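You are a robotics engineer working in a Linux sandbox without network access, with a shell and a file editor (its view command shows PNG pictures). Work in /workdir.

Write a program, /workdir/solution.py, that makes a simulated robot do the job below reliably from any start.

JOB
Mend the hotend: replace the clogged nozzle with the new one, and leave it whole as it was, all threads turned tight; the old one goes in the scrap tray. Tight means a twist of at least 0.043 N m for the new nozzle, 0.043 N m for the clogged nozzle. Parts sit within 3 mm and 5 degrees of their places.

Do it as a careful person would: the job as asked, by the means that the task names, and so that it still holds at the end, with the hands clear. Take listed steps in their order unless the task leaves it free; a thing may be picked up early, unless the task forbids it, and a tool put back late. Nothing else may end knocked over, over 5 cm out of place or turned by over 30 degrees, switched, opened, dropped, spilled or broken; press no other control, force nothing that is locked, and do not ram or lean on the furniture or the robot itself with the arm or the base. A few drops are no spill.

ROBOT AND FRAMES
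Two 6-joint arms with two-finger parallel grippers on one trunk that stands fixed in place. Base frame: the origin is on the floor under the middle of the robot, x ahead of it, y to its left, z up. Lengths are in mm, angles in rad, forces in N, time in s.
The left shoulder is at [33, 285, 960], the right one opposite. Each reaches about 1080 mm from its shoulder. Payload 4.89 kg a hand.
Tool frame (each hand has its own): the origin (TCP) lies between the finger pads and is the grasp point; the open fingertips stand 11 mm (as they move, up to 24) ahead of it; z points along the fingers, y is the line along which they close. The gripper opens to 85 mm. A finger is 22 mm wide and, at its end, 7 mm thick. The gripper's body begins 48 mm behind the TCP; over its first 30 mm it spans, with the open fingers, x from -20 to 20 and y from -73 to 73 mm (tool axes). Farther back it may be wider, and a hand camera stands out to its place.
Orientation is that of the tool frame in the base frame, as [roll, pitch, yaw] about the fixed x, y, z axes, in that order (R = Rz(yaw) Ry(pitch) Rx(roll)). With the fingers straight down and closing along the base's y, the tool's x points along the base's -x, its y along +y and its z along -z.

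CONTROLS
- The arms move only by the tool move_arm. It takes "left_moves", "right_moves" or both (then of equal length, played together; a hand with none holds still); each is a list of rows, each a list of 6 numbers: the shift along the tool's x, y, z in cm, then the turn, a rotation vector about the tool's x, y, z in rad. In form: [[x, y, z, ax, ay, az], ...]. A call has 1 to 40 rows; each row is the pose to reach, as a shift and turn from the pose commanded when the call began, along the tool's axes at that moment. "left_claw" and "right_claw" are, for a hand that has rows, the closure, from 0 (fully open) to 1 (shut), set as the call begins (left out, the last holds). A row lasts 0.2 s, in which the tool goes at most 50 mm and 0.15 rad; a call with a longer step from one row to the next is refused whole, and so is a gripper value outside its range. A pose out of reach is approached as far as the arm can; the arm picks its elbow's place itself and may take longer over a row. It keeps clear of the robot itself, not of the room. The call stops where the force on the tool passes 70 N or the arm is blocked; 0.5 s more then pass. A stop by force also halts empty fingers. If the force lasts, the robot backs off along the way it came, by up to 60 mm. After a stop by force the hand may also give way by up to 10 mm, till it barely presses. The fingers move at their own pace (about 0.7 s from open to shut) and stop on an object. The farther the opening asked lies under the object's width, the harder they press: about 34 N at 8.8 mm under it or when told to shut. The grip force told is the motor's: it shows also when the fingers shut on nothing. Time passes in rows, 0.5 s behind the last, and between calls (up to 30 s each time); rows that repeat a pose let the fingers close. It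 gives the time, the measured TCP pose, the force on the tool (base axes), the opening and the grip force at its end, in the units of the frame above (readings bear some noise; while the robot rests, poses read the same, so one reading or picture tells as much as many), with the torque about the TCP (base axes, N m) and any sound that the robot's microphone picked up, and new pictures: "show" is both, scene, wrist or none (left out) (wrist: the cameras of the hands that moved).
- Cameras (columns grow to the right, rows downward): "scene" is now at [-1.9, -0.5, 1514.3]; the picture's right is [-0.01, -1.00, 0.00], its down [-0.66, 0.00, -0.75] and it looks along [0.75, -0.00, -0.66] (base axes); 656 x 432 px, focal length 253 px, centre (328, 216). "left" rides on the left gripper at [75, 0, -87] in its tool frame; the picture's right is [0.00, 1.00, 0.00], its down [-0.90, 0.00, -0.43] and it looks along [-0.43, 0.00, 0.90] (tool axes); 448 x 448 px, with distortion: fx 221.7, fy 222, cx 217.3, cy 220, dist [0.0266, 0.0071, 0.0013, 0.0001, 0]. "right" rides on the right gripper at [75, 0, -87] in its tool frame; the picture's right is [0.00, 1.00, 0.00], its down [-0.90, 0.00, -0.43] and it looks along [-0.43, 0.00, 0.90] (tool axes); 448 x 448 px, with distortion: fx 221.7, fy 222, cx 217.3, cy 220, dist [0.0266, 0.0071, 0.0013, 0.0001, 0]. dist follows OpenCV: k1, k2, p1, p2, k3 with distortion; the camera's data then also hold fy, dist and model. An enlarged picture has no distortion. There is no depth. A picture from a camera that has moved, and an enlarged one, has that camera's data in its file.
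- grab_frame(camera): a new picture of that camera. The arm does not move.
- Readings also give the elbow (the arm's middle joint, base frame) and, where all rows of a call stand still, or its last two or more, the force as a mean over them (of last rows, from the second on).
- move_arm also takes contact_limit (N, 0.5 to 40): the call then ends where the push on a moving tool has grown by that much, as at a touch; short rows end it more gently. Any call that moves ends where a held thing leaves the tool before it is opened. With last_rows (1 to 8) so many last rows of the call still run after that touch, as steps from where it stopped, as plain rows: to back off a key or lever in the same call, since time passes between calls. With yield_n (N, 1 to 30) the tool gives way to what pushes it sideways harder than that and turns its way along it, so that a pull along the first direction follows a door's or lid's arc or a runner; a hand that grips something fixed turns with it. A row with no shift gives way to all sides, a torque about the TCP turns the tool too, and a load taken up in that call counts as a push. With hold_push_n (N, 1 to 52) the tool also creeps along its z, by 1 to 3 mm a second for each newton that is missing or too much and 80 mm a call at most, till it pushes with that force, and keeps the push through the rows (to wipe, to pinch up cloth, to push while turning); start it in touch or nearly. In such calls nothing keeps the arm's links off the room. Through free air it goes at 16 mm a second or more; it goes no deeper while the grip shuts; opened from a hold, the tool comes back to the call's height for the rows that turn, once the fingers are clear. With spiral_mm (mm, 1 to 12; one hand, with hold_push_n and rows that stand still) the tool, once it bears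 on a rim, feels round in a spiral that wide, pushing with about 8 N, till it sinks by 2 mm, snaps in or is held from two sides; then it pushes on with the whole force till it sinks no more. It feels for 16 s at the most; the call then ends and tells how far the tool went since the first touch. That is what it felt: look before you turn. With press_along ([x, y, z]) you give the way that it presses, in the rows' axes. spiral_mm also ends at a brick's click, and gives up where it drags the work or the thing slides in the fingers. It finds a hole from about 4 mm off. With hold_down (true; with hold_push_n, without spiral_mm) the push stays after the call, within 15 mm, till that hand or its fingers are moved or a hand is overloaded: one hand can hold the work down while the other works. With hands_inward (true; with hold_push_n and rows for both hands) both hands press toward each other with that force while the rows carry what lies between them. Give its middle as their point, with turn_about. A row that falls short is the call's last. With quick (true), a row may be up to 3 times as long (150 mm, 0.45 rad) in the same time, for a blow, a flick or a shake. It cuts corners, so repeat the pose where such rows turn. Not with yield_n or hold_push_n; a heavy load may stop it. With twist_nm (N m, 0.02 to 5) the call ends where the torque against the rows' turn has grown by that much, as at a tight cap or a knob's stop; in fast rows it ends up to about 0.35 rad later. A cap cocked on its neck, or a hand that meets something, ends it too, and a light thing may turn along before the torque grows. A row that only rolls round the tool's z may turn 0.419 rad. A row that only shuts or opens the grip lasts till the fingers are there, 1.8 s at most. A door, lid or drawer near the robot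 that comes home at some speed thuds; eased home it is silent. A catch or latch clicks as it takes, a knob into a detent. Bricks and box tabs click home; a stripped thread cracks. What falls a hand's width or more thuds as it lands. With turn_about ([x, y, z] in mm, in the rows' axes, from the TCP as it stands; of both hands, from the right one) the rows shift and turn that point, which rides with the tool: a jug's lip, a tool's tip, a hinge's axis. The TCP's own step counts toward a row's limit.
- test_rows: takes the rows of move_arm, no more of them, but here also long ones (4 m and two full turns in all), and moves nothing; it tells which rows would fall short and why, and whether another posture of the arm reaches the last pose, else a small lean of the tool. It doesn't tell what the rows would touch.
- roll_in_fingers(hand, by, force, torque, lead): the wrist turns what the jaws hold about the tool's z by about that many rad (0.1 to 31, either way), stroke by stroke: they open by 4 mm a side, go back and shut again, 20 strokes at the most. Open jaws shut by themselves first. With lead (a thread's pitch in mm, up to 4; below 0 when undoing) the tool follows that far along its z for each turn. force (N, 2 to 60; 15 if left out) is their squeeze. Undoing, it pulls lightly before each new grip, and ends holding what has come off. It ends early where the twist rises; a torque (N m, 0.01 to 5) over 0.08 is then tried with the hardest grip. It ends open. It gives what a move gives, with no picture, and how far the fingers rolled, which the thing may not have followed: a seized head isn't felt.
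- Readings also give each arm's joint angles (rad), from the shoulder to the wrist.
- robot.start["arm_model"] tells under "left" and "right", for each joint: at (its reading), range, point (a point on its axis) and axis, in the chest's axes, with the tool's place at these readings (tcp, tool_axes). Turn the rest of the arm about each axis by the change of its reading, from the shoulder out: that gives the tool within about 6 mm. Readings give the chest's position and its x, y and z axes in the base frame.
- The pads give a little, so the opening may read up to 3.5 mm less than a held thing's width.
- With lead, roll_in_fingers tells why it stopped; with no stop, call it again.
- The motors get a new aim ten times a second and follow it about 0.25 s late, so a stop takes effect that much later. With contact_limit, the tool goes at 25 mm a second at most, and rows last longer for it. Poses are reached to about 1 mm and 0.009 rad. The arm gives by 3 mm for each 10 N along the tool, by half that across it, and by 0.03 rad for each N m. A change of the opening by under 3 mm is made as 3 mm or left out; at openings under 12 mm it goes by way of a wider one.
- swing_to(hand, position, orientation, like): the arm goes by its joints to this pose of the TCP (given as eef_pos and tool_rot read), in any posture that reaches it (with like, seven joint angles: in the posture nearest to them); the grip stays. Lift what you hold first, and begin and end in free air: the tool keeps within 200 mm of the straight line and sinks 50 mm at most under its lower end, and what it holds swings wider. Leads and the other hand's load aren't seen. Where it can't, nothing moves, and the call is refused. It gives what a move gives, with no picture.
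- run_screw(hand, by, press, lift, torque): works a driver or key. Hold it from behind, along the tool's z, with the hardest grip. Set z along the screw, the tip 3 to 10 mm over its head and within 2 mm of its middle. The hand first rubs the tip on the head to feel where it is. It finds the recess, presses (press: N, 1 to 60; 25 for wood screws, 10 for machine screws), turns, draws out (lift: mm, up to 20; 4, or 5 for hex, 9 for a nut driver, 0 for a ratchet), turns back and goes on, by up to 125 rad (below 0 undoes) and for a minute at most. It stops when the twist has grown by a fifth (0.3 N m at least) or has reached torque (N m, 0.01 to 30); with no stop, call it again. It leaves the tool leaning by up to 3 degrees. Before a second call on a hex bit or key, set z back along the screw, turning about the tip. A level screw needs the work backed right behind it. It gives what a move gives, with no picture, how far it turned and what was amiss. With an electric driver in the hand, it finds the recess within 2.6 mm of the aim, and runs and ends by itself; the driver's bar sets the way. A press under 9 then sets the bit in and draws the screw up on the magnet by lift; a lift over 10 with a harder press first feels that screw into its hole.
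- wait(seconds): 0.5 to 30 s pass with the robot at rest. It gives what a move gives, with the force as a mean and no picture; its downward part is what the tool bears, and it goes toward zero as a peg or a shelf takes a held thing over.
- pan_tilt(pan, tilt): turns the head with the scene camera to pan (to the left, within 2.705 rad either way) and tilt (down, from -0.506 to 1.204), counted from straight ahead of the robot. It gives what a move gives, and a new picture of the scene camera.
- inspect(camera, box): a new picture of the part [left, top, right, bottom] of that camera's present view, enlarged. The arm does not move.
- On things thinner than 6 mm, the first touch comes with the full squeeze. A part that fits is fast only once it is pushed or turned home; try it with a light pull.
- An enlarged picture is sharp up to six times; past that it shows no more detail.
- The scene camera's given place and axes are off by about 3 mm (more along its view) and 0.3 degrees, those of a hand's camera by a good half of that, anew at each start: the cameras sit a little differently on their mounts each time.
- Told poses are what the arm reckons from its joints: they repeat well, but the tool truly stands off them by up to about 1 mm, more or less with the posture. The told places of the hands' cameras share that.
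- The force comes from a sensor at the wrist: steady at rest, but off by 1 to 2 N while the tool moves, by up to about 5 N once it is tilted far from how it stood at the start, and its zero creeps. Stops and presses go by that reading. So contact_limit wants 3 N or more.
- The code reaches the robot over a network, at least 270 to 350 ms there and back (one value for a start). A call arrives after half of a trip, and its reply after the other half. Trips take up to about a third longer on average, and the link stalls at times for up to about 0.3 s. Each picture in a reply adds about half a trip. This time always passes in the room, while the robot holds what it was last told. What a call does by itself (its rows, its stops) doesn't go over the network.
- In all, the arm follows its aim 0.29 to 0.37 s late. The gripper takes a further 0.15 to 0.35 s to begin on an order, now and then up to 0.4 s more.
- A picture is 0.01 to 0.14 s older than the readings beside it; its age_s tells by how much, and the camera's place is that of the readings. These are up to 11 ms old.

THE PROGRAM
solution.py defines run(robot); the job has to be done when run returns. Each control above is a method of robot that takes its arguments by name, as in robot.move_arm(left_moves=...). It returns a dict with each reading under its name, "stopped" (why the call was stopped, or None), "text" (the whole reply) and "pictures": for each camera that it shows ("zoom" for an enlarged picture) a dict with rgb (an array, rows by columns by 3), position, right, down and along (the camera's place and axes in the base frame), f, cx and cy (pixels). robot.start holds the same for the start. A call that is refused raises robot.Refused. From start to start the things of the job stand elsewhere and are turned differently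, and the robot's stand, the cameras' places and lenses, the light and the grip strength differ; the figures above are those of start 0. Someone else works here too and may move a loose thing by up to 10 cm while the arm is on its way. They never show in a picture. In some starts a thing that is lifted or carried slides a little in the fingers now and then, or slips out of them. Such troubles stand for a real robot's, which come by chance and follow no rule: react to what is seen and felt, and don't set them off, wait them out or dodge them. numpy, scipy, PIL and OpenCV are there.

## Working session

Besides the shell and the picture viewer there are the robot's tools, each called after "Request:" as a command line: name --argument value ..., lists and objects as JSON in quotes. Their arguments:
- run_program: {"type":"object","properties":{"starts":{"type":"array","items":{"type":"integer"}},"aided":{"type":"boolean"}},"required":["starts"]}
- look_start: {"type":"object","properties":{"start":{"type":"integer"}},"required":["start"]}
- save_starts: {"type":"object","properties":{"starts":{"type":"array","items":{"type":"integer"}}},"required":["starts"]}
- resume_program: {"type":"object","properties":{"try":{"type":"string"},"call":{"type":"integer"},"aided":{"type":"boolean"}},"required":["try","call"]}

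Start 0 reads:
t: 0.0
left_eef_pos: [527.7, 189.6, 1031.2]
left_tool_rot: [3.141, 0.0, 3.142]
left_contact_force: [0.0, 0.0, 0.0]
left_torque: [0.0, 0.0, 0.0]
left_opening: 85.3
left_grasp_force: 0.0
left_joint angles: [0.197, 0.066, 0.0, 1.792, 1.857, 1.571, 0.197]
left_elbow: [86.0, 407.9, 1384.2]
right_eef_pos: [569.4, -354.7, 1065.3]
right_tool_rot: [3.141, 0.0, 3.142]
right_contact_force: [0.0, 0.0, 0.0]
right_torque: [0.0, 0.0, 0.0]
right_opening: 85.3
right_grasp_force: 0.0
right_joint angles: [-0.136, 0.026, 0.0, 1.744, 1.77, 1.571, -0.136]
right_elbow: [72.1, -414.9, 1385.0]
chest position: [0.1, 0.2, 960.1]
chest axes: [[1.0, 0.0, 0.0], [0.0, 1.0, 0.0], [0.0, 0.0, 1.0]]
head pan, tilt: [-0.005, 0.723]
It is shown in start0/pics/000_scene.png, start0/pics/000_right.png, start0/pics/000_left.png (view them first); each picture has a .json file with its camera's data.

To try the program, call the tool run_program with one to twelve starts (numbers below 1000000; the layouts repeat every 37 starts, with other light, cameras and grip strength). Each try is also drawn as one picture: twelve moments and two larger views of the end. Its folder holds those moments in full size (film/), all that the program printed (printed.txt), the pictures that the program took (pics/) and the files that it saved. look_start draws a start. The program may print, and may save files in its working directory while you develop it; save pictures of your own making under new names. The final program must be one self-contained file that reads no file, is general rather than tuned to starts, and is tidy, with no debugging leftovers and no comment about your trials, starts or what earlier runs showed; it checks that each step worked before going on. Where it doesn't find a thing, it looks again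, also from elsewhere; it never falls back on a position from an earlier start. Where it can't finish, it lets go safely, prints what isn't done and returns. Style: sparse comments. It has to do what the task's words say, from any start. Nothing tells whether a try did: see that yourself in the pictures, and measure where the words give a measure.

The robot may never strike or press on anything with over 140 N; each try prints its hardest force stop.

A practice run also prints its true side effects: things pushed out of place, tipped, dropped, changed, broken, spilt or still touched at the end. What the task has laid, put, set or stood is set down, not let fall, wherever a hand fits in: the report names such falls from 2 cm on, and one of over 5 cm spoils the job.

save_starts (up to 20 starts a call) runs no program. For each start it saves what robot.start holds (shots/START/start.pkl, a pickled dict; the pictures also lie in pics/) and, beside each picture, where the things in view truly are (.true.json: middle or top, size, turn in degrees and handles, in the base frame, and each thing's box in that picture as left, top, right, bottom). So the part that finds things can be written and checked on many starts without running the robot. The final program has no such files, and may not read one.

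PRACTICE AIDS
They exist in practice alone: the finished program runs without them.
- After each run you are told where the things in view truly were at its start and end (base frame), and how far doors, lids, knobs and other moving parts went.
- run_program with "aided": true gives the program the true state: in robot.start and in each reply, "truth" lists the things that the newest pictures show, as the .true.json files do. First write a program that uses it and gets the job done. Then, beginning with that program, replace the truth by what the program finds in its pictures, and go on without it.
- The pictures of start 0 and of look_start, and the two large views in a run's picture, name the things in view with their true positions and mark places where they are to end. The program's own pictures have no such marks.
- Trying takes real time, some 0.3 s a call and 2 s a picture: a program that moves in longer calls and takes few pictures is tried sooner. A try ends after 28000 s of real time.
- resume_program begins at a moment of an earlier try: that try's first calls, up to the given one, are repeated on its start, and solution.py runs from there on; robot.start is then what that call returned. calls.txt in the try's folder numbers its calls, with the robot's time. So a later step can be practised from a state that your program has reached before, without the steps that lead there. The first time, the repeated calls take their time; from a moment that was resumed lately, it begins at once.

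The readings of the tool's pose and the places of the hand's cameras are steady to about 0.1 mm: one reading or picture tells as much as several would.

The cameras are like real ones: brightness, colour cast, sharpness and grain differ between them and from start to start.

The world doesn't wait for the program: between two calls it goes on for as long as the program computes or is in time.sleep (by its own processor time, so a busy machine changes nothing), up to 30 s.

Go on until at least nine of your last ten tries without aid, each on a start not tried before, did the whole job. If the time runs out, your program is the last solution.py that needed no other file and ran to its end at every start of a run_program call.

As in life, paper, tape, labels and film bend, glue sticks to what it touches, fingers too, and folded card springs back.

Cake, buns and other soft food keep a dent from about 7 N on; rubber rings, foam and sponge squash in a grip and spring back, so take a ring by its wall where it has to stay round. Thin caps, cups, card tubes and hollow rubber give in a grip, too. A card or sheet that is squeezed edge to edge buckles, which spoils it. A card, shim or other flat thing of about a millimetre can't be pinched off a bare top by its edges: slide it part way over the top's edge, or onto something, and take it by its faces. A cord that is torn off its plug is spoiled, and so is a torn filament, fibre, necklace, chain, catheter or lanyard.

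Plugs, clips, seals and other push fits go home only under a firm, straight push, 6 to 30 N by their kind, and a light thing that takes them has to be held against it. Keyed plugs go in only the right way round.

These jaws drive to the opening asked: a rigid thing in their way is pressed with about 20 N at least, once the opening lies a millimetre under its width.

```bash
cd /workdir; ls -laR . | head -50; for f in start0/pics/*.json; do echo $f; cat $f; echo; done; nproc; free -g; python3 -V
```

```text
.:
total 16
drwxr-xr-x  4 agent agent 4096 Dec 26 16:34 .
drwxr-xr-x 22 root  root  4096 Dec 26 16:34 ..
drwxr-xr-x  2 agent agent 4096 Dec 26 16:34 pics
drwxr-xr-x  3 agent agent 4096 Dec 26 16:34 start0

./pics:
total 8
drwxr-xr-x 2 agent agent 4096 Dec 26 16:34 .
drwxr-xr-x 4 agent agent 4096 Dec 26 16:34 ..

./start0:
total 12
drwxr-xr-x 3 agent agent 4096 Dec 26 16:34 .
drwxr-xr-x 4 agent agent 4096 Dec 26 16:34 ..
drwxr-xr-x 2 agent agent 4096 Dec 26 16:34 pics

./start0/pics:
total 908
drwxr-xr-x 2 agent agent   4096 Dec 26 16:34 .
drwxr-xr-x 3 agent agent   4096 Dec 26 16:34 ..
-rw-r--r-- 1 agent agent    271 Jan  1  1970 000_left.json
-rw-r--r-- 1 agent agent 237478 Jan  1  1970 000_left.png
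-rw-r--r-- 1 agent agent    272 Jan  1  1970 000_right.json
-rw-r--r-- 1 agent agent 258473 Jan  1  1970 000_right.png
-rw-r--r-- 1 agent agent    192 Jan  1  1970 000_scene.json
-rw-r--r-- 1 agent agent 407350 Jan  1  1970 000_scene.png
start0/pics/000_left.json
{"position": [453.3, 189.0, 1119.3], "right": [-0.0011, 1.0, -0.0012], "down": [0.9031, 0.0015, 0.4295], "along": [0.4295, -0.0006, -0.9031], "f": 221.7, "cx": 217.3, "cy": 220.0, "fy": 222.0, "dist": [0.0266, 0.0071, 0.0013, 0.0001, 0], "model": "radial", "age_s": 0.08}
start0/pics/000_right.json
{"position": [494.1, -355.0, 1153.2], "right": [-0.0016, 1.0, -0.0004], "down": [0.9029, 0.0017, 0.4298], "along": [0.4298, 0.0003, -0.9029], "f": 221.7, "cx": 217.3, "cy": 220.0, "fy": 222.0, "dist": [0.0266, 0.0071, 0.0013, 0.0001, 0], "model": "radial", "age_s": 0.065}
start0/pics/000_scene.json
{"position": [-1.9, -0.5, 1514.3], "right": [-0.0051, -1.0, 0.0], "down": [-0.6607, 0.0034, -0.7507], "along": [0.7507, -0.0038, -0.6607], "f": 253.0, "cx": 328.0, "cy": 216.0, "age_s": 0.064}
2
               total        used        free      shared  buff/cache   available
Mem:               3           0           3           0           0           3
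Swap:              0           0           0
Python 3.13.15
```

View /workdir/start0/pics/000_scene.png

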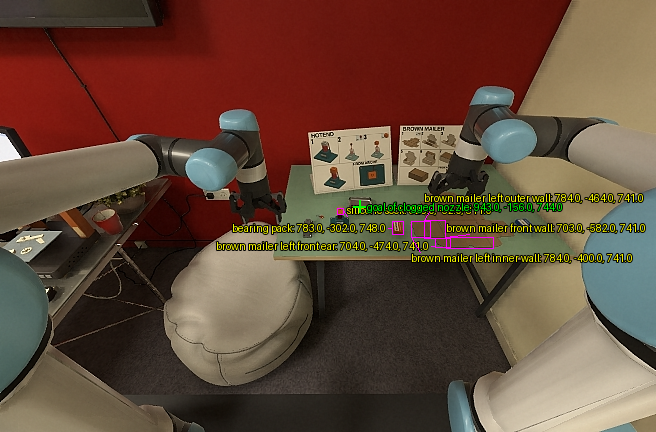

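View /workdir/start0/pics/000_right.png

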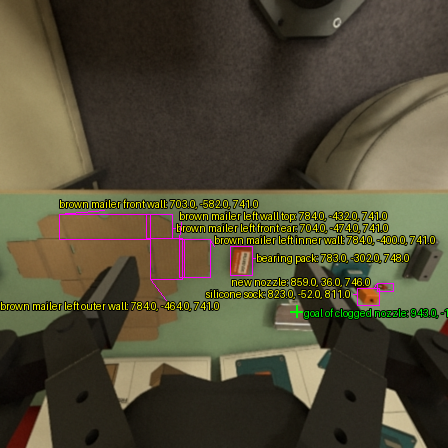

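View /workdir/start0/pics/000_left.png

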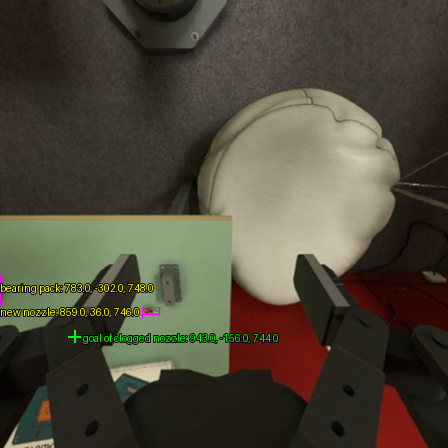

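Request:
save_starts --starts '[0,1,2,3,4,5,6,7,8,9,10,11,12,13,14,15,16,17,18,19]'

```text
shots/0: start.pkl, pics/000_scene.true.json, pics/000_right.true.json, pics/000_left.true.json
shots/1: start.pkl, pics/000_scene.true.json, pics/000_right.true.json, pics/000_left.true.json
shots/2: start.pkl, pics/000_scene.true.json, pics/000_right.true.json, pics/000_left.true.json
shots/3: start.pkl, pics/000_scene.true.json, pics/000_right.true.json, pics/000_left.true.json
shots/4: start.pkl, pics/000_scene.true.json, pics/000_right.true.json, pics/000_left.true.json
shots/5: start.pkl, pics/000_scene.true.json, pics/000_right.true.json, pics/000_left.true.json
shots/6: start.pkl, pics/000_scene.true.json, pics/000_right.true.json, pics/000_left.true.json
shots/7: start.pkl, pics/000_scene.true.json, pics/000_right.true.json, pics/000_left.true.json
shots/8: start.pkl, pics/000_scene.true.json, pics/000_right.true.json, pics/000_left.true.json
shots/9: start.pkl, pics/000_scene.true.json, pics/000_right.true.json, pics/000_left.true.json
shots/10: start.pkl, pics/000_scene.true.json, pics/000_right.true.json, pics/000_left.true.json
shots/11: start.pkl, pics/000_scene.true.json, pics/000_right.true.json, pics/000_left.true.json
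shots/12: start.pkl, pics/000_scene.true.json, pics/000_right.true.json, pics/000_left.true.json
shots/13: start.pkl, pics/000_scene.true.json, pics/000_right.true.json, pics/000_left.true.json
shots/14: start.pkl, pics/000_scene.true.json, pics/000_right.true.json, pics/000_left.true.json
shots/15: start.pkl, pics/000_scene.true.json, pics/000_right.true.json, pics/000_left.true.json
shots/16: start.pkl, pics/000_scene.true.json, pics/000_right.true.json, pics/000_left.true.json
shots/17: start.pkl, pics/000_scene.true.json, pics/000_right.true.json, pics/000_left.true.json
shots/18: start.pkl, pics/000_scene.true.json, pics/000_right.true.json, pics/000_left.true.json
shots/19: start.pkl, pics/000_scene.true.json, pics/000_right.true.json, pics/000_left.true.json
```

Request:
look_start --start 1

```text
t: 0.0
left_eef_pos: [611.2, 114.9, 1069.9]
left_tool_rot: [-3.141, 0.0, -3.141]
left_contact_force: [0.0, 0.0, 0.0]
left_torque: [0.0, 0.0, 0.0]
left_opening: 85.3
left_grasp_force: 0.0
left_joint angles: [0.291, 0.304, 0.0, 1.403, 1.707, 1.571, 0.291]
left_elbow: [180.2, 377.0, 1365.1]
right_eef_pos: [634.8, -420.5, 1064.6]
right_tool_rot: [-3.142, 0.0, 3.142]
right_contact_force: [0.0, 0.0, 0.0]
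right_torque: [0.0, 0.0, 0.0]
right_opening: 85.3
right_grasp_force: 0.1
right_joint angles: [-0.236, 0.175, 0.0, 1.581, 1.756, 1.571, -0.236]
right_elbow: [132.7, -430.0, 1379.0]
chest position: [0.1, 0.0, 959.9]
chest axes: [[1.0, 0.0, 0.0], [0.0, 1.0, 0.0], [0.0, 0.0, 1.0]]
head pan, tilt: [-0.063, 0.691]
pictures: runs/002_start1/pics/000_scene.png, runs/002_start1/pics/000_right.png, runs/002_start1/pics/000_left.png
```

```bash
cd /workdir; ls -R shots/0; for f in shots/0/pics/*.true.json; do echo $f; python3 -c "
import json,sys
d=json.load(open('$f'))
print(type(d))
for x in (d if isinstance(d,list) else d.items()): print(x)
"; done; python3 -c "
import pickle
d=pickle.load(open('shots/0/start.pkl','rb'))
for k,v in d.items():
    if k!='pictures': print(k,v)
    else:
        for c,p in v.items(): print(c,{a:b for a,b in p.items() if a!='rgb'})
"
```

```text
shots/0:
pics
start.pkl

shots/0/pics:
000_left.json
000_left.png
000_left.true.json
000_right.json
000_right.png
000_right.true.json
000_scene.json
000_scene.png
000_scene.true.json
shots/0/pics/000_left.true.json
<class 'dict'>
('time_s', 0.0)
('things', [{'name': 'new nozzle', 'centre': [859.0, 36.0, 746.0], 'size': [13.0, 13.0, 38.0], 'yaw': 73.0, 'tilt': 90, 'foot_top_z': [740.0, 753.0], 'box': [142, 307, 159, 314]}, {'name': 'silicone sock', 'centre': [823.0, -52.0, 811.0], 'size': [27.0, 23.0, 21.0], 'yaw': -90.0, 'tilt': 0, 'foot_top_z': [801.0, 821.0]}, {'name': 'scrap', 'top': [943.0, -156.0, 744.0], 'size': [104.0, 79.0], 'yaw': -92.0}, {'name': 'brown mailer left front ear', 'centre': [704.0, -474.0, 741.0], 'handles': [[708.0, -457.0, 741.0]], 'moves': 'turns', 'axis': [1.0, 0.0, 0.0], 'pivot': [702.0, -497.0, 741.0], 'now': -0.0, 'shut_open': [90.0, 0.0]}, {'name': 'bearing pack', 'centre': [783.0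, -302.0, 748.0], 'size': [64.0, 38.0, 17.0], 'yaw': -6.0, 'tilt': 0, 'foot_top_z': [740.0, 757.0], 'box': [-16, 274, 0, 304]}, {'name': 'brown mailer left inner wall', 'centre': [784.0, -400.0, 741.0], 'handles': [[784.0, -380.0, 741.0]], 'moves': 'turns', 'axis': [1.0, 0.0, 0.0], 'pivot': [784.0, -429.0, 741.0], 'now': 0.0, 'shut_open': [90.0, 0.0]}, {'name': 'brown mailer left wall top', 'centre': [784.0, -432.0, 741.0], 'moves': 'turns', 'axis': [1.0, 0.0, 0.0], 'pivot': [784.0, -436.0, 741.0], 'now': 0.0, 'shut_open': [90.0, 0.0]}, {'name': 'brown mailer left outer wall', 'centre': [784.0, -464.0, 741.0], 'moves': 'turns', 'axis': [1.0, 0.0, 0.0], 'pivot': [784.0, -494.0, 741.0], 'now': -0.0, 'shut_open': [90.0, 0.0]}, {'name': 'brown mailer front wall', 'centre': [703.0, -582.0, 741.0], 'moves': 'turns', 'axis': [0.0, 1.0, 0.0], 'pivot': [732.0, -582.0, 741.0], 'now': 0.0, 'shut_open': [90.0, 0.0]}])
shots/0/pics/000_right.true.json
<class 'dict'>
('time_s', 0.0)
('things', [{'name': 'new nozzle', 'centre': [859.0, 36.0, 746.0], 'size': [13.0, 13.0, 38.0], 'yaw': 73.0, 'tilt': 90, 'foot_top_z': [740.0, 753.0], 'box': [377, 283, 393, 291]}, {'name': 'silicone sock', 'centre': [823.0, -52.0, 811.0], 'size': [27.0, 23.0, 21.0], 'yaw': -90.0, 'tilt': 0, 'foot_top_z': [801.0, 821.0], 'box': [357, 288, 379, 305]}, {'name': 'scrap', 'top': [943.0, -156.0, 744.0], 'size': [104.0, 79.0], 'yaw': -92.0}, {'name': 'brown mailer left front ear', 'centre': [704.0, -474.0, 741.0], 'handles': [[708.0, -457.0, 741.0]], 'moves': 'turns', 'axis': [1.0, 0.0, 0.0], 'pivot': [702.0, -497.0, 741.0], 'now': -0.0, 'shut_open': [90.0, 0.0], 'box': [146, 214, 172, 238]}, {'name': 'bearing pack', 'centre': [783.0, -302.0, 748.0], 'size': [64.0, 38.0, 17.0], 'yaw': -6.0, 'tilt': 0, 'foot_top_z':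 [740.0, 757.0], 'box': [230, 246, 252, 275]}, {'name': 'brown mailer left inner wall', 'centre': [784.0, -400.0, 741.0], 'handles': [[784.0, -380.0, 741.0]], 'moves': 'turns', 'axis': [1.0, 0.0, 0.0], 'pivot': [784.0, -429.0, 741.0], 'now': 0.0, 'shut_open': [90.0, 0.0], 'box': [182, 239, 210, 277]}, {'name': 'brown mailer left wall top', 'centre': [784.0, -432.0, 741.0], 'moves': 'turns', 'axis': [1.0, 0.0, 0.0], 'pivot': [784.0, -436.0, 741.0], 'now': 0.0, 'shut_open': [90.0, 0.0], 'box': [179, 239, 184, 277]}, {'name': 'brown mailer left outer wall', 'centre': [784.0, -464.0, 741.0], 'moves': 'turns', 'axis': [1.0, 0.0, 0.0], 'pivot': [784.0, -494.0, 741.0], 'now': -0.0, 'shut_open': [90.0, 0.0], 'box': [150, 238, 182, 279]}, {'name': 'brown mailer front wall', 'centre': [703.0, -582.0, 741.0], 'moves': 'turns', 'axis': [0.0, 1.0, 0.0], 'pivot': [732.0, -582.0, 741.0], 'now': 0.0, 'shut_open': [90.0, 0.0], 'box': [59, 214, 150, 239]}])
shots/0/pics/000_scene.true.json
<class 'dict'>
('time_s', 0.0)
('things', [{'name': 'new nozzle', 'centre': [859.0, 36.0, 746.0], 'size': [13.0, 13.0, 38.0], 'yaw': 73.0, 'tilt': 90, 'foot_top_z': [740.0, 753.0]}, {'name': 'silicone sock', 'centre': [823.0, -52.0, 811.0], 'size': [27.0, 23.0, 21.0], 'yaw': -90.0, 'tilt': 0, 'foot_top_z': [801.0, 821.0], 'box': [337, 208, 343, 214]}, {'name': 'scrap', 'top': [943.0, -156.0, 744.0], 'size': [104.0, 79.0], 'yaw': -92.0}, {'name': 'brown mailer left front ear', 'centre': [704.0, -474.0, 741.0], 'handles': [[708.0, -457.0, 741.0]], 'moves': 'turns', 'axis': [1.0, 0.0, 0.0], 'pivot': [702.0, -497.0, 741.0], 'now': -0.0, 'shut_open': [90.0, 0.0], 'box': [435, 238, 450, 247]}, {'name': 'bearing pack', 'centre': [783.0, -302.0, 748.0], 'size': [64.0, 38.0, 17.0], 'yaw': -6.0, 'tilt': 0, 'foot_top_z':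 [740.0, 757.0], 'box': [392, 221, 403, 234]}, {'name': 'brown mailer left inner wall', 'centre': [784.0, -400.0, 741.0], 'handles': [[784.0, -380.0, 741.0]], 'moves': 'turns', 'axis': [1.0, 0.0, 0.0], 'pivot': [784.0, -429.0, 741.0], 'now': 0.0, 'shut_open': [90.0, 0.0], 'box': [411, 221, 430, 237]}, {'name': 'brown mailer left wall top', 'centre': [784.0, -432.0, 741.0], 'moves': 'turns', 'axis': [1.0, 0.0, 0.0], 'pivot': [784.0, -436.0, 741.0], 'now': 0.0, 'shut_open': [90.0, 0.0]}, {'name': 'brown mailer left outer wall', 'centre': [784.0, -464.0, 741.0], 'moves': 'turns', 'axis': [1.0, 0.0, 0.0], 'pivot': [784.0, -494.0, 741.0], 'now': -0.0, 'shut_open': [90.0, 0.0], 'box': [424, 220, 445, 238]}, {'name': 'brown mailer front wall', 'centre': [703.0, -582.0, 741.0], 'moves': 'turns', 'axis': [0.0, 1.0, 0.0], 'pivot': [732.0, -582.0, 741.0], 'now': 0.0, 'shut_open': [90.0, 0.0], 'box': [446, 237, 493, 248]}])
stopped None
text t: 0.0
left_eef_pos: [527.7, 189.6, 1031.2]
left_tool_rot: [3.141, 0.0, 3.142]
left_contact_force: [0.0, 0.0, 0.0]
left_torque: [0.0, 0.0, 0.0]
left_opening: 85.3
left_grasp_force: 0.0
left_joint angles: [0.197, 0.066, 0.0, 1.792, 1.857, 1.571, 0.197]
left_elbow: [86.0, 407.9, 1384.2]
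right_eef_pos: [569.4, -354.7, 1065.3]
right_tool_rot: [3.141, 0.0, 3.142]
right_contact_force: [0.0, 0.0, 0.0]
right_torque: [0.0, 0.0, 0.0]
right_opening: 85.3
right_grasp_force: 0.0
right_joint angles: [-0.136, 0.026, 0.0, 1.744, 1.77, 1.571, -0.136]
right_elbow: [72.1, -414.9, 1385.0]
chest position: [0.1, 0.2, 960.1]
chest axes: [[1.0, 0.0, 0.0], [0.0, 1.0, 0.0], [0.0, 0.0, 1.0]]
head pan, tilt: [-0.005, 0.723]
t 0.0
left_eef_pos [527.7, 189.6, 1031.2]
left_tool_rot [3.141, 0.0, 3.142]
left_contact_force [0.0, 0.0, 0.0]
left_torque [0.0, 0.0, 0.0]
left_opening 85.3
left_grasp_force 0.0
left_joint angles [0.197, 0.066, 0.0, 1.792, 1.857, 1.571, 0.197]
left_elbow [86.0, 407.9, 1384.2]
right_eef_pos [569.4, -354.7, 1065.3]
right_tool_rot [3.141, 0.0, 3.142]
right_contact_force [0.0, 0.0, 0.0]
right_torque [0.0, 0.0, 0.0]
right_opening 85.3
right_grasp_force 0.0
right_joint angles [-0.136, 0.026, 0.0, 1.744, 1.77, 1.571, -0.136]
right_elbow [72.1, -414.9, 1385.0]
chest position [0.1, 0.2, 960.1]
chest axes [[1.0, 0.0, 0.0], [0.0, 1.0, 0.0], [0.0, 0.0, 1.0]]
head pan, tilt [-0.005, 0.723]
scene {'position': array([-1.9000e+00, -5.0000e-01,  1.5143e+03]), 'right': array([-0.0051, -1.    ,  0.    ]), 'down': array([-0.6607,  0.0034, -0.7507]), 'along': array([ 0.7507, -0.0038, -0.6607]), 'f': 253.0, 'cx': 328.0, 'cy': 216.0, 'age_s': 0.064}
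right {'position': array([ 494.1, -355. , 1153.2]), 'right': array([-1.6e-03,  1.0e+00, -4.0e-04]), 'down': array([0.9029, 0.0017, 0.4298]), 'along': array([ 4.298e-01,  3.000e-04, -9.029e-01]), 'f': 221.7, 'cx': 217.3, 'cy': 220.0, 'fy': 222.0, 'dist': array([0.0266, 0.0071, 0.0013, 0.0001, 0.    ]), 'model': 'radial', 'age_s': 0.065}
left {'position': array([ 453.3,  189. , 1119.3]), 'right': array([-0.0011,  1.    , -0.0012]), 'down': array([0.9031, 0.0015, 0.4295]), 'along': array([ 4.295e-01, -6.000e-04, -9.031e-01]), 'f': 221.7, 'cx': 217.3, 'cy': 220.0, 'fy': 222.0, 'dist': array([0.0266, 0.0071, 0.0013, 0.0001, 0.    ]), 'model': 'radial', 'age_s': 0.08}
arm_model {'left': {'at': [0.19775, 0.06545, 0.0, 1.7921, 1.85703, 1.57027, 0.19757], 'range': [[-2.96706, 2.96706], [-1.65806, 1.95477], [0.0, 0.0], [0.03491, 2.86234], [-1.15192, 4.76475], [-2.96706, 2.96706], [-3.05433, 3.05433]], 'point': [[60.0, 420.0, 0.0], [32.9, 284.7, 0.0], [32.9, 284.7, 0.0], [85.9, 407.7, 424.1], [454.6, 333.8, 313.2], [429.6, 209.3, 313.2], [527.6, 189.6, 213.1]], 'axis': [[0.0, 0.0, -1.0], [0.1964, 0.9805, 0.0], [0.0, 0.0, 0.0], [0.1964, 0.9805, 0.0], [-0.1964, -0.9805, 0.0], [0.9805, -0.1964, -0.0006], [0.0007, 0.0003, 1.0]], 'slides': [False, False, False, False, False, False, False], 'tcp': [527.5, 189.6, 71.1], 'tool_axes': [[-1.0, 0.0, 0.0007], [0.0, 1.0, -0.0003], [-0.0007, -0.0003, -1.0]]}, 'right': {'at': [-0.13648, 0.02688, 0.0, 1.74306, 1.76994, 1.57062, -0.13666], 'range': [[-2.96706, 2.96706], [-1.65806, 1.95477], [0.0, 0.0], [0.03491, 2.86234], [-1.15192, 4.76475], [-2.96706, 2.96706], [-3.05433, 3.05433]], 'point': [[60.0, -420.0, 0.0], [78.8, -283.3, 0.0], [78.8, -283.3, 0.0], [72.3, -414.6, 424.8], [453.0, -466.9, 347.2], [470.2, -341.1, 347.2], [569.3, -354.7, 247.2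]], 'axis': [[0.0, 0.0, 1.0], [0.136, 0.9907, 0.0], [0.0, 0.0, 0.0], [0.136, 0.9907, 0.0], [-0.136, -0.9907, 0.0], [-0.9907, 0.136, 0.0001], [-0.0001, 0.0001, -1.0]], 'slides': [False, False, False, False, False, False, False], 'tcp': [569.3, -354.6, 105.2], 'tool_axes': [[-1.0, -0.0002, 0.0001], [-0.0002, 1.0, 0.0001], [-0.0001, 0.0001, -1.0]]}}
```

View /workdir/runs/002_start1/pics/000_scene.png

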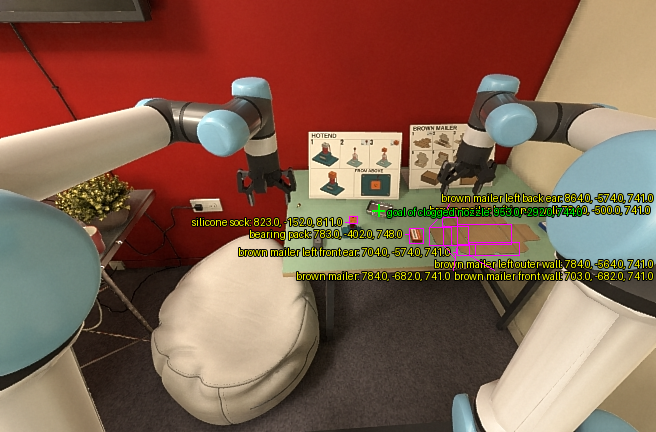

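Request:
save_starts --starts '[20,21,22,23,24,25,26,27,28,29,30,31,32,33,34,35,36]'

```text
shots/20: start.pkl, pics/000_scene.true.json, pics/000_right.true.json, pics/000_left.true.json
shots/21: start.pkl, pics/000_scene.true.json, pics/000_right.true.json, pics/000_left.true.json
shots/22: start.pkl, pics/000_scene.true.json, pics/000_right.true.json, pics/000_left.true.json
shots/23: start.pkl, pics/000_scene.true.json, pics/000_right.true.json, pics/000_left.true.json
shots/24: start.pkl, pics/000_scene.true.json, pics/000_right.true.json, pics/000_left.true.json
shots/25: start.pkl, pics/000_scene.true.json, pics/000_right.true.json, pics/000_left.true.json
shots/26: start.pkl, pics/000_scene.true.json, pics/000_right.true.json, pics/000_left.true.json
shots/27: start.pkl, pics/000_scene.true.json, pics/000_right.true.json, pics/000_left.true.json
shots/28: start.pkl, pics/000_scene.true.json, pics/000_right.true.json, pics/000_left.true.json
shots/29: start.pkl, pics/000_scene.true.json, pics/000_right.true.json, pics/000_left.true.json
shots/30: start.pkl, pics/000_scene.true.json, pics/000_right.true.json, pics/000_left.true.json
shots/31: start.pkl, pics/000_scene.true.json, pics/000_right.true.json, pics/000_left.true.json
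shots/32: start.pkl, pics/000_scene.true.json, pics/000_right.true.json, pics/000_left.true.json
shots/33: start.pkl, pics/000_scene.true.json, pics/000_right.true.json, pics/000_left.true.json
shots/34: start.pkl, pics/000_scene.true.json, pics/000_right.true.json, pics/000_left.true.json
shots/35: start.pkl, pics/000_scene.true.json, pics/000_right.true.json, pics/000_left.true.json
shots/36: start.pkl, pics/000_scene.true.json, pics/000_right.true.json, pics/000_left.true.json
```

```bash
cd /workdir; cat > tr.py <<'E'
import json,pickle,os
for s in range(37):
    if not os.path.exists(f'shots/{s}'): continue
    T={}
    for c in ['scene','left','right']:
        for t in json.load(open(f'shots/{s}/pics/000_{c}.true.json'))['things']:
            T[t['name']]=t
    d=pickle.load(open(f'shots/{s}/start.pkl','rb'))
    print(s,'L',d['left_eef_pos'],'R',d['right_eef_pos'],d['head pan, tilt'],d['chest position'])
    for n,t in T.items():
        if 'mailer' in n: continue
        print('    ',n,t.get('centre',t.get('top')),t.get('size'),t.get('yaw'),t.get('tilt'),t.get('foot_top_z'))
E
python3 tr.py
```

```text
0 L [527.7, 189.6, 1031.2] R [569.4, -354.7, 1065.3] [-0.005, 0.723] [0.1, 0.2, 960.1]
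     new nozzle [859.0, 36.0, 746.0] [13.0, 13.0, 38.0] 73.0 90 [740.0, 753.0]
     silicone sock [823.0, -52.0, 811.0] [27.0, 23.0, 21.0] -90.0 0 [801.0, 821.0]
     scrap [943.0, -156.0, 744.0] [104.0, 79.0] -92.0 None None
     bearing pack [783.0, -302.0, 748.0] [64.0, 38.0, 17.0] -6.0 0 [740.0, 757.0]
1 L [611.2, 114.9, 1069.9] R [634.8, -420.5, 1064.6] [-0.063, 0.691] [0.1, 0.0, 959.9]
     new nozzle [1006.0, 69.0, 746.0] [13.0, 13.0, 38.0] 155.0 90 [740.0, 753.0]
     silicone sock [823.0, -152.0, 811.0] [27.0, 23.0, 21.0] -90.0 0 [801.0, 821.0]
     scrap [953.0, -292.0, 744.0] [104.0, 79.0] -114.0 None None
     bearing pack [783.0, -402.0, 748.0] [64.0, 38.0, 17.0] -6.0 0 [740.0, 757.0]
2 L [588.6, 226.3, 1014.2] R [641.5, -240.2, 1082.3] [0.028, 0.696] [-0.2, 0.2, 959.9]
     new nozzle [900.0, 158.0, 746.0] [13.0, 13.0, 38.0] 111.0 90 [740.0, 753.0]
     silicone sock [823.0, -52.0, 811.0] [27.0, 23.0, 21.0] -90.0 0 [801.0, 821.0]
     scrap [906.0, -3.0, 744.0] [104.0, 79.0] 103.0 None None
     bearing pack [783.0, -302.0, 748.0] [64.0, 38.0, 17.0] -6.0 0 [740.0, 757.0]
3 L [555.5, 73.4, 1061.2] R [483.4, -365.0, 1036.1] [-0.183, 0.768] [0.0, -0.0, 960.0]
     new nozzle [676.0, -245.0, 746.0] [13.0, 13.0, 38.0] 21.0 90 [740.0, 753.0]
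     silicone sock [773.0, -152.0, 811.0] [27.0, 23.0, 21.0] -90.0 0 [801.0, 821.0]
     scrap [882.0, -27.0, 744.0] [104.0, 79.0] -80.0 None None
     bearing pack [733.0, -402.0, 748.0] [64.0, 38.0, 17.0] -6.0 0 [740.0, 757.0]
4 L [529.1, 184.9, 1015.8] R [488.7, -336.5, 1029.1] [-0.141, 0.703] [0.1, 0.1, 960.0]
     new nozzle [887.0, -15.0, 746.0] [13.0, 13.0, 38.0] 150.0 90 [740.0, 753.0]
     silicone sock [773.0, -102.0, 811.0] [27.0, 23.0, 21.0] -90.0 0 [801.0, 821.0]
     scrap [904.0, -209.0, 744.0] [104.0, 79.0] -92.0 None None
     bearing pack [733.0, -352.0, 748.0] [64.0, 38.0, 17.0] -6.0 0 [740.0, 757.0]
5 L [528.0, 188.7, 1014.6] R [568.6, -379.2, 1030.7] [0.084, 0.569] [-0.1, -0.0, 960.0]
     new nozzle [762.0, -163.0, 746.0] [13.0, 13.0, 38.0] -14.0 90 [740.0, 753.0]
     silicone sock [773.0, -52.0, 811.0] [27.0, 23.0, 21.0] -90.0 0 [801.0, 821.0]
     scrap [894.0, -82.0, 744.0] [104.0, 79.0] 93.0 None None
     bearing pack [733.0, -302.0, 748.0] [64.0, 38.0, 17.0] -6.0 0 [740.0, 757.0]
6 L [598.4, 222.3, 1077.5] R [587.9, -302.8, 1012.9] [-0.23, 0.836] [0.1, 0.1, 960.0]
     new nozzle [685.0, 110.0, 746.0] [13.0, 13.0, 38.0] 99.0 90 [738.0, 755.0]
     silicone sock [773.0, -102.0, 811.0] [27.0, 23.0, 21.0] -90.0 0 [801.0, 821.0]
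     scrap [850.0, -148.0, 744.0] [104.0, 79.0] -103.0 None None
     bearing pack [733.0, -352.0, 748.0] [64.0, 38.0, 17.0] -6.0 0 [740.0, 757.0]
     scrap tray [850.0, -148.0, 751.0] [110.0, 85.0, 22.0] -103.0 0 [740.0, 762.0]
7 L [596.9, 187.9, 1077.4] R [541.9, -278.7, 1115.0] [-0.209, 0.7] [-0.0, 0.0, 960.1]
     new nozzle [896.0, -75.0, 746.0] [13.0, 13.0, 38.0] 157.0 90 [740.0, 753.0]
     silicone sock [823.0, -52.0, 811.0] [27.0, 23.0, 21.0] -90.0 0 [801.0, 821.0]
     scrap [949.0, -227.0, 744.0] [104.0, 79.0] -115.0 None None
     bearing pack [783.0, -302.0, 748.0] [64.0, 38.0, 17.0] -6.0 0 [740.0, 757.0]
8 L [521.9, 203.5, 1062.8] R [635.8, -290.0, 1060.9] [-0.346, 0.763] [-0.1, -0.0, 960.0]
     new nozzle [907.0, -121.0, 746.0] [13.0, 13.0, 38.0] 151.0 90 [740.0, 753.0]
     silicone sock [823.0, -52.0, 811.0] [27.0, 23.0, 21.0] -90.0 0 [801.0, 821.0]
     scrap [929.0, -236.0, 744.0] [104.0, 79.0] -89.0 None None
     bearing pack [783.0, -302.0, 748.0] [64.0, 38.0, 17.0] -6.0 0 [740.0, 757.0]
     scrap tray [929.0, -236.0, 751.0] [110.0, 85.0, 22.0] -89.0 0 [740.0, 762.0]
9 L [554.4, 84.6, 1086.5] R [652.6, -326.0, 1077.2] [-0.04, 0.536] [0.1, -0.0, 960.2]
     new nozzle [792.0, -227.0, 746.0] [13.0, 13.0, 38.0] -87.0 90 [740.0, 753.0]
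     silicone sock [773.0, -52.0, 811.0] [27.0, 23.0, 21.0] -90.0 0 [801.0, 821.0]
     scrap [904.0, -242.0, 744.0] [104.0, 79.0] -78.0 None None
     bearing pack [733.0, -302.0, 748.0] [64.0, 38.0, 17.0] -6.0 0 [740.0, 757.0]
     scrap tray [904.0, -242.0, 751.0] [110.0, 85.0, 22.0] -78.0 0 [740.0, 762.0]
10 L [560.4, 252.8, 1064.9] R [647.4, -335.6, 1072.9] [-0.021, 0.768] [-0.1, -0.0, 959.9]
     new nozzle [685.0, 85.0, 746.0] [13.0, 13.0, 38.0] -22.0 90 [740.0, 753.0]
     silicone sock [823.0, -52.0, 811.0] [27.0, 23.0, 21.0] -90.0 0 [801.0, 821.0]
     scrap [922.0, -40.0, 744.0] [104.0, 79.0] 20.0 None None
     bearing pack [783.0, -302.0, 748.0] [64.0, 38.0, 17.0] -6.0 0 [740.0, 757.0]
11 L [557.8, 55.5, 1053.6] R [549.5, -415.9, 1051.6] [-0.22, 0.763] [-0.1, 0.1, 960.0]
     new nozzle [672.0, -193.0, 746.0] [13.0, 13.0, 38.0] -178.0 90 [740.0, 753.0]
     silicone sock [773.0, -152.0, 811.0] [27.0, 23.0, 21.0] -90.0 0 [801.0, 821.0]
     scrap [881.0, -236.0, 744.0] [104.0, 79.0] 102.0 None None
     bearing pack [733.0, -402.0, 748.0] [64.0, 38.0, 17.0] -6.0 0 [740.0, 757.0]
12 L [472.9, 41.2, 1111.9] R [464.4, -412.4, 1090.7] [-0.29, 0.764] [0.1, -0.1, 960.0]
     new nozzle [636.0, -180.0, 746.0] [13.0, 13.0, 38.0] 122.0 90 [740.0, 753.0]
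     silicone sock [773.0, -202.0, 811.0] [27.0, 23.0, 21.0] -90.0 0 [801.0, 821.0]
     scrap [850.0, -300.0, 744.0] [104.0, 79.0] -65.0 None None
     bearing pack [733.0, -452.0, 748.0] [64.0, 38.0, 17.0] -6.0 0 [740.0, 757.0]
13 L [514.4, 222.9, 1087.8] R [522.4, -297.6, 1076.0] [0.124, 0.721] [-0.0, -0.2, 960.0]
     silicone sock [823.0, -52.0, 811.0] [27.0, 23.0, 21.0] -90.0 0 [801.0, 821.0]
     scrap [937.0, 81.0, 744.0] [104.0, 79.0] 156.0 None None
     bearing pack [783.0, -302.0, 748.0] [64.0, 38.0, 17.0] -6.0 0 [740.0, 757.0]
14 L [548.7, 112.8, 1081.3] R [580.3, -338.7, 1037.9] [-0.239, 0.665] [-0.2, 0.2, 960.0]
     new nozzle [928.0, -189.0, 746.0] [13.0, 13.0, 38.0] 47.0 90 [740.0, 753.0]
     silicone sock [823.0, -152.0, 811.0] [27.0, 23.0, 21.0] -90.0 0 [801.0, 821.0]
     scrap [942.0, -341.0, 744.0] [104.0, 79.0] -93.0 None None
     bearing pack [783.0, -402.0, 748.0] [64.0, 38.0, 17.0] -6.0 0 [740.0, 757.0]
15 L [585.0, 143.1, 1013.6] R [611.6, -486.8, 1065.2] [-0.197, 0.726] [-0.1, -0.0, 960.0]
     silicone sock [823.0, -152.0, 811.0] [27.0, 23.0, 21.0] -90.0 0 [801.0, 821.0]
     scrap [888.0, -360.0, 744.0] [104.0, 79.0] -77.0 None None
     bearing pack [783.0, -402.0, 748.0] [64.0, 38.0, 17.0] -6.0 0 [740.0, 757.0]
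     scrap tray [888.0, -360.0, 751.0] [110.0, 85.0, 22.0] -77.0 0 [740.0, 762.0]
16 L [529.2, 184.0, 1104.9] R [524.0, -338.7, 1010.5] [-0.093, 0.709] [0.0, 0.1, 960.1]
     new nozzle [929.0, 8.0, 746.0] [13.0, 13.0, 38.0] -146.0 90 [740.0, 753.0]
     silicone sock [823.0, -52.0, 811.0] [27.0, 23.0, 21.0] -90.0 0 [801.0, 821.0]
     scrap [865.0, -179.0, 744.0] [104.0, 79.0] -75.0 None None
     bearing pack [783.0, -302.0, 748.0] [64.0, 38.0, 17.0] -6.0 0 [740.0, 757.0]
17 L [574.9, 184.2, 1089.5] R [536.3, -163.5, 1054.7] [0.112, 0.768] [-0.0, -0.1, 960.0]
     new nozzle [701.0, 158.0, 746.0] [13.0, 13.0, 38.0] 113.0 90 [740.0, 753.0]
     silicone sock [773.0, -52.0, 811.0] [27.0, 23.0, 21.0] -90.0 0 [801.0, 821.0]
     scrap [897.0, 26.0, 744.0] [104.0, 79.0] 99.0 None None
     bearing pack [733.0, -302.0, 748.0] [64.0, 38.0, 17.0] -6.0 0 [740.0, 757.0]
18 L [654.5, 155.0, 1016.4] R [531.1, -350.3, 1066.9] [-0.143, 0.698] [0.1, 0.2, 960.1]
     new nozzle [877.0, 9.0, 746.0] [13.0, 13.0, 38.0] -95.0 90 [740.0, 753.0]
     silicone sock [823.0, -152.0, 811.0] [27.0, 23.0, 21.0] -90.0 0 [801.0, 821.0]
     scrap [908.0, -330.0, 744.0] [104.0, 79.0] -77.0 None None
     bearing pack [783.0, -402.0, 748.0] [64.0, 38.0, 17.0] -6.0 0 [740.0, 757.0]
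19 L [555.7, 74.4, 1112.5] R [555.0, -411.0, 1099.0] [-0.253, 0.569] [-0.1, 0.0, 960.2]
     new nozzle [840.0, 36.0, 746.0] [13.0, 13.0, 38.0] -156.0 90 [740.0, 753.0]
     silicone sock [773.0, -152.0, 811.0] [27.0, 23.0, 21.0] -90.0 0 [801.0, 821.0]
     scrap [839.0, -300.0, 744.0] [104.0, 79.0] -108.0 None None
     bearing pack [733.0, -402.0, 748.0] [64.0, 38.0, 17.0] -6.0 0 [740.0, 757.0]
20 L [526.8, 191.9, 1081.1] R [603.5, -453.5, 1054.5] [-0.269, 0.803] [0.1, -0.0, 959.9]
     new nozzle [701.0, -39.0, 746.0] [13.0, 13.0, 38.0] -80.0 90 [740.0, 753.0]
     silicone sock [773.0, -102.0, 811.0] [27.0, 23.0, 21.0] -90.0 0 [801.0, 821.0]
     scrap [784.0, -224.0, 744.0] [104.0, 79.0] -87.0 None None
     bearing pack [733.0, -352.0, 748.0] [64.0, 38.0, 17.0] -6.0 0 [740.0, 757.0]
     scrap tray [784.0, -224.0, 751.0] [110.0, 85.0, 22.0] -87.0 0 [740.0, 762.0]
21 L [574.4, 219.6, 1044.4] R [556.2, -322.4, 1066.4] [-0.061, 0.71] [0.0, -0.2, 960.0]
     silicone sock [823.0, -102.0, 811.0] [27.0, 23.0, 21.0] -90.0 0 [801.0, 821.0]
     scrap [924.0, 44.0, 744.0] [104.0, 79.0] 158.0 None None
     bearing pack [783.0, -352.0, 748.0] [64.0, 38.0, 17.0] -6.0 0 [740.0, 757.0]
22 L [587.2, 84.2, 1012.0] R [583.9, -359.6, 1103.4] [-0.25, 0.738] [0.0, 0.1, 960.0]
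     new nozzle [737.0, -126.0, 746.0] [13.0, 13.0, 38.0] -9.0 90 [740.0, 753.0]
     silicone sock [823.0, -152.0, 811.0] [27.0, 23.0, 21.0] -90.0 0 [801.0, 821.0]
     scrap [902.0, -237.0, 744.0] [104.0, 79.0] 60.0 None None
     bearing pack [783.0, -402.0, 748.0] [64.0, 38.0, 17.0] -6.0 0 [740.0, 757.0]
23 L [536.1, 164.2, 1089.0] R [673.2, -394.5, 1016.0] [-0.021, 0.777] [0.1, -0.1, 960.0]
     new nozzle [682.0, 16.0, 746.0] [13.0, 13.0, 38.0] -65.0 90 [740.0, 753.0]
     silicone sock [823.0, -52.0, 811.0] [27.0, 23.0, 21.0] -90.0 0 [801.0, 821.0]
     clogged nozzle [823.0, -52.0, 807.0] [13.0, 13.0, 38.0] -90.0 0 [788.0, 826.0]
     scrap [937.0, -241.0, 744.0] [104.0, 79.0] -65.0 None None
     bearing pack [783.0, -302.0, 748.0] [64.0, 38.0, 17.0] -6.0 0 [740.0, 757.0]
     scrap tray [937.0, -241.0, 751.0] [110.0, 85.0, 22.0] -65.0 0 [740.0, 762.0]
24 L [535.3, 163.9, 1008.7] R [485.2, -344.3, 1098.5] [-0.042, 0.742] [-0.2, 0.1, 960.1]
     new nozzle [882.0, 32.0, 746.0] [13.0, 13.0, 38.0] -8.0 90 [740.0, 753.0]
     silicone sock [773.0, -102.0, 811.0] [27.0, 23.0, 21.0] -90.0 0 [801.0, 821.0]
     scrap [904.0, -210.0, 744.0] [104.0, 79.0] -73.0 None None
     bearing pack [733.0, -352.0, 748.0] [64.0, 38.0, 17.0] -6.0 0 [740.0, 757.0]
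25 L [599.1, 129.3, 1072.9] R [631.3, -289.7, 1061.5] [-0.141, 0.726] [-0.0, 0.1, 960.0]
     new nozzle [839.0, 113.0, 746.0] [13.0, 13.0, 38.0] -76.0 90 [740.0, 753.0]
     silicone sock [773.0, -102.0, 811.0] [27.0, 23.0, 21.0] -90.0 0 [801.0, 821.0]
     scrap [900.0, -245.0, 744.0] [104.0, 79.0] -79.0 None None
     bearing pack [733.0, -352.0, 748.0] [64.0, 38.0, 17.0] -6.0 0 [740.0, 757.0]
     scrap tray [900.0, -245.0, 751.0] [110.0, 85.0, 22.0] -79.0 0 [740.0, 762.0]
26 L [514.6, 221.6, 1042.5] R [651.9, -362.1, 1058.5] [-0.021, 0.747] [0.2, -0.0, 959.9]
     new nozzle [732.0, -134.0, 746.0] [13.0, 13.0, 38.0] -166.0 90 [740.0, 753.0]
     silicone sock [823.0, -52.0, 811.0] [27.0, 23.0, 21.0] -90.0 0 [801.0, 821.0]
     scrap [893.0, 78.0, 744.0] [104.0, 79.0] -174.0 None None
     bearing pack [783.0, -302.0, 748.0] [64.0, 38.0, 17.0] -6.0 0 [740.0, 757.0]
27 L [649.2, 277.6, 1102.6] R [571.0, -359.1, 1022.7] [-0.031, 0.536] [0.1, -0.1, 960.0]
     new nozzle [850.0, -68.0, 751.0] [13.0, 13.0, 38.0] -101.0 90 [745.0, 758.0]
     silicone sock [823.0, -52.0, 811.0] [27.0, 23.0, 21.0] -90.0 0 [801.0, 821.0]
     scrap [938.0, -133.0, 744.0] [104.0, 79.0] -107.0 None None
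     bearing pack [783.0, -302.0, 748.0] [64.0, 38.0, 17.0] -6.0 0 [740.0, 757.0]
28 L [543.6, 140.0, 1110.3] R [591.7, -281.1, 1105.9] [-0.122, 0.759] [-0.1, 0.0, 960.2]
     new nozzle [696.0, -81.0, 746.0] [13.0, 13.0, 38.0] -14.0 90 [740.0, 753.0]
     silicone sock [823.0, -52.0, 811.0] [27.0, 23.0, 21.0] -90.0 0 [801.0, 821.0]
     scrap [930.0, -82.0, 744.0] [104.0, 79.0] -80.0 None None
     bearing pack [783.0, -302.0, 748.0] [64.0, 38.0, 17.0] -6.0 0 [740.0, 757.0]
29 L [596.1, 132.4, 1083.4] R [670.6, -351.0, 1049.9] [-0.082, 0.738] [-0.1, -0.2, 960.0]
     new nozzle [730.0, -63.0, 746.0] [13.0, 13.0, 38.0] -111.0 90 [740.0, 753.0]
     silicone sock [823.0, -52.0, 811.0] [27.0, 23.0, 21.0] -90.0 0 [801.0, 821.0]
     scrap [815.0, -142.0, 744.0] [104.0, 79.0] -179.0 None None
     bearing pack [783.0, -302.0, 748.0] [64.0, 38.0, 17.0] -6.0 0 [740.0, 757.0]
     scrap tray [815.0, -142.0, 751.0] [110.0, 85.0, 22.0] -179.0 0 [740.0, 762.0]
30 L [593.1, 187.2, 1037.4] R [703.2, -375.1, 1045.0] [-0.337, 0.738] [-0.1, -0.0, 959.9]
     new nozzle [693.0, -70.0, 746.0] [13.0, 13.0, 38.0] 99.0 90 [740.0, 753.0]
     silicone sock [773.0, -152.0, 811.0] [27.0, 23.0, 21.0] -90.0 0 [801.0, 821.0]
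     scrap [906.0, -106.0, 744.0] [104.0, 79.0] -36.0 None None
     bearing pack [733.0, -402.0, 748.0] [64.0, 38.0, 17.0] -6.0 0 [740.0, 757.0]
31 L [535.0, 167.6, 1065.9] R [684.4, -359.0, 1059.2] [-0.262, 0.475] [-0.1, 0.0, 960.1]
     new nozzle [936.0, 72.0, 746.0] [13.0, 13.0, 38.0] 64.0 90 [740.0, 753.0]
     silicone sock [823.0, -52.0, 811.0] [27.0, 23.0, 21.0] -90.0 0 [801.0, 821.0]
     scrap [914.0, -163.0, 744.0] [104.0, 79.0] -57.0 None None
     bearing pack [783.0, -302.0, 748.0] [64.0, 38.0, 17.0] -6.0 0 [740.0, 757.0]
     scrap tray [914.0, -163.0, 751.0] [110.0, 85.0, 22.0] -57.0 0 [740.0, 762.0]
32 L [530.4, 181.6, 1092.6] R [509.8, -231.7, 1093.6] [-0.075, 0.71] [-0.0, -0.1, 959.8]
     new nozzle [830.0, -175.0, 746.0] [13.0, 13.0, 38.0] -154.0 90 [740.0, 753.0]
     silicone sock [773.0, -102.0, 811.0] [27.0, 23.0, 21.0] -90.0 0 [801.0, 821.0]
     scrap [933.0, -35.0, 744.0] [104.0, 79.0] 72.0 None None
     bearing pack [733.0, -352.0, 748.0] [64.0, 38.0, 17.0] -6.0 0 [740.0, 757.0]
33 L [615.5, 147.8, 1005.2] R [637.0, -288.6, 1110.3] [-0.536, 0.798] [-0.2, -0.1, 960.1]
     new nozzle [679.0, -34.0, 746.0] [13.0, 13.0, 38.0] -12.0 90 [740.0, 753.0]
     silicone sock [823.0, -52.0, 811.0] [27.0, 23.0, 21.0] -90.0 0 [801.0, 821.0]
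     scrap [918.0, -185.0, 744.0] [104.0, 79.0] -71.0 None None
     bearing pack [783.0, -302.0, 748.0] [64.0, 38.0, 17.0] -6.0 0 [740.0, 757.0]
34 L [592.4, 160.6, 1087.7] R [673.4, -355.0, 1062.4] [-0.056, 0.754] [0.0, -0.0, 960.0]
     new nozzle [692.0, -131.0, 746.0] [13.0, 13.0, 38.0] 20.0 90 [740.0, 753.0]
     silicone sock [773.0, -102.0, 811.0] [27.0, 23.0, 21.0] -90.0 0 [801.0, 821.0]
     scrap [897.0, -105.0, 744.0] [104.0, 79.0] -93.0 None None
     bearing pack [733.0, -352.0, 748.0] [64.0, 38.0, 17.0] -6.0 0 [740.0, 757.0]
35 L [526.9, 188.6, 1061.7] R [653.2, -329.6, 1045.8] [0.23, 0.681] [-0.1, 0.0, 960.1]
     new nozzle [641.0, -73.0, 746.0] [13.0, 13.0, 38.0] -147.0 90 [740.0, 753.0]
     silicone sock [773.0, -152.0, 811.0] [27.0, 23.0, 21.0] -90.0 0 [801.0, 821.0]
     scrap [895.0, -38.0, 744.0] [104.0, 79.0] 127.0 None None
     bearing pack [733.0, -402.0, 748.0] [64.0, 38.0, 17.0] -6.0 0 [740.0, 757.0]
36 L [535.5, 164.7, 1014.6] R [501.8, -247.4, 1072.0] [-0.082, 0.717] [0.0, 0.0, 959.9]
     silicone sock [823.0, -52.0, 811.0] [27.0, 23.0, 21.0] -90.0 0 [801.0, 821.0]
     scrap [928.0, -155.0, 744.0] [104.0, 79.0] -64.0 None None
     bearing pack [783.0, -302.0, 748.0] [64.0, 38.0, 17.0] -6.0 0 [740.0, 757.0]
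```

```bash
cd /workdir; cat > lib0.py <<'E'
import numpy as np, cv2
from scipy.spatial.transform import Rotation as Rot
from PIL import Image

def down(yaw=0.0):
    return Rot.from_euler('z', yaw).as_matrix() @ np.diag([-1.0, 1.0, -1.0])

class Arm:
    def __init__(s, robot, side):
        s.r, s.side = robot, side
        s.take(robot.start); s.sync()
    def take(s, rep):
        s.rep = rep
        s.mp = np.array(rep[s.side+'_eef_pos'], float)
        s.mR = Rot.from_euler('xyz', rep[s.side+'_tool_rot']).as_matrix()
        s.f = np.array(rep[s.side+'_contact_force']); s.tq=np.array(rep[s.side+'_torque'])
        s.open = rep[s.side+'_opening']
    def sync(s):
        s.p, s.R = s.mp.copy(), s.mR.copy()
    def go(s, p=None, R=None, claw=None, step=45, astep=0.14, hold=0, **kw):
        p = s.p if p is None else np.array(p, float); R = s.R if R is None else R
        d = s.R.T @ (p - s.p); w = Rot.from_matrix(s.R.T @ R).as_rotvec()
        n = max(1, int(np.ceil(max(np.linalg.norm(d)/step, np.linalg.norm(w)/astep))))
        rows = [list(map(float, np.r_[d*k/n/10, w*k/n])) for k in range(1, n+1)]
        rows += [rows[-1]]*hold
        a = {s.side+'_moves': rows}
        if claw is not None: a[s.side+'_claw'] = claw
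        rep = s.r.move_arm(**a, **kw)
        s.take(rep)
        if rep['stopped']: s.sync()
        else: s.p, s.R = p, R
        return rep
E
cat lib0.py > solution.py; cat >> solution.py <<'E'
def run(robot):
    L=Arm(robot,'left'); Rr=Arm(robot,'right')
    robot.inspect(camera='scene', box=[300,120,400,200])
    robot.inspect(camera='scene', box=[290,190,400,250])
    r=L.go([800,-20,1000],down()); print(r['text'])
    r=robot.grab_frame(camera='left'); print(r.get('truth'))
    r=L.go([850,-52,900],down(),show='wrist'); print(r['text']); print(r.get('truth'))
    robot.inspect(camera='left', box=[117,120,317,320])
    # look at the card
    R=Rot.from_euler('y',-0.7).as_matrix()@down()
    r=L.go([880,-90,930],R,show='wrist'); print(r['text'])
    R=Rot.from_euler('y',-1.2).as_matrix()@down()
    r=L.go([740,-52,880],R,show='wrist'); print(r['text'])
    R=Rot.from_euler('y',-0.5).as_matrix()@down()
    r=L.go([780,-52,850],R,show='wrist'); print(r['text'])
    robot.inspect(camera='left', box=[117,120,317,320])
E
```

```text
(no output)
```

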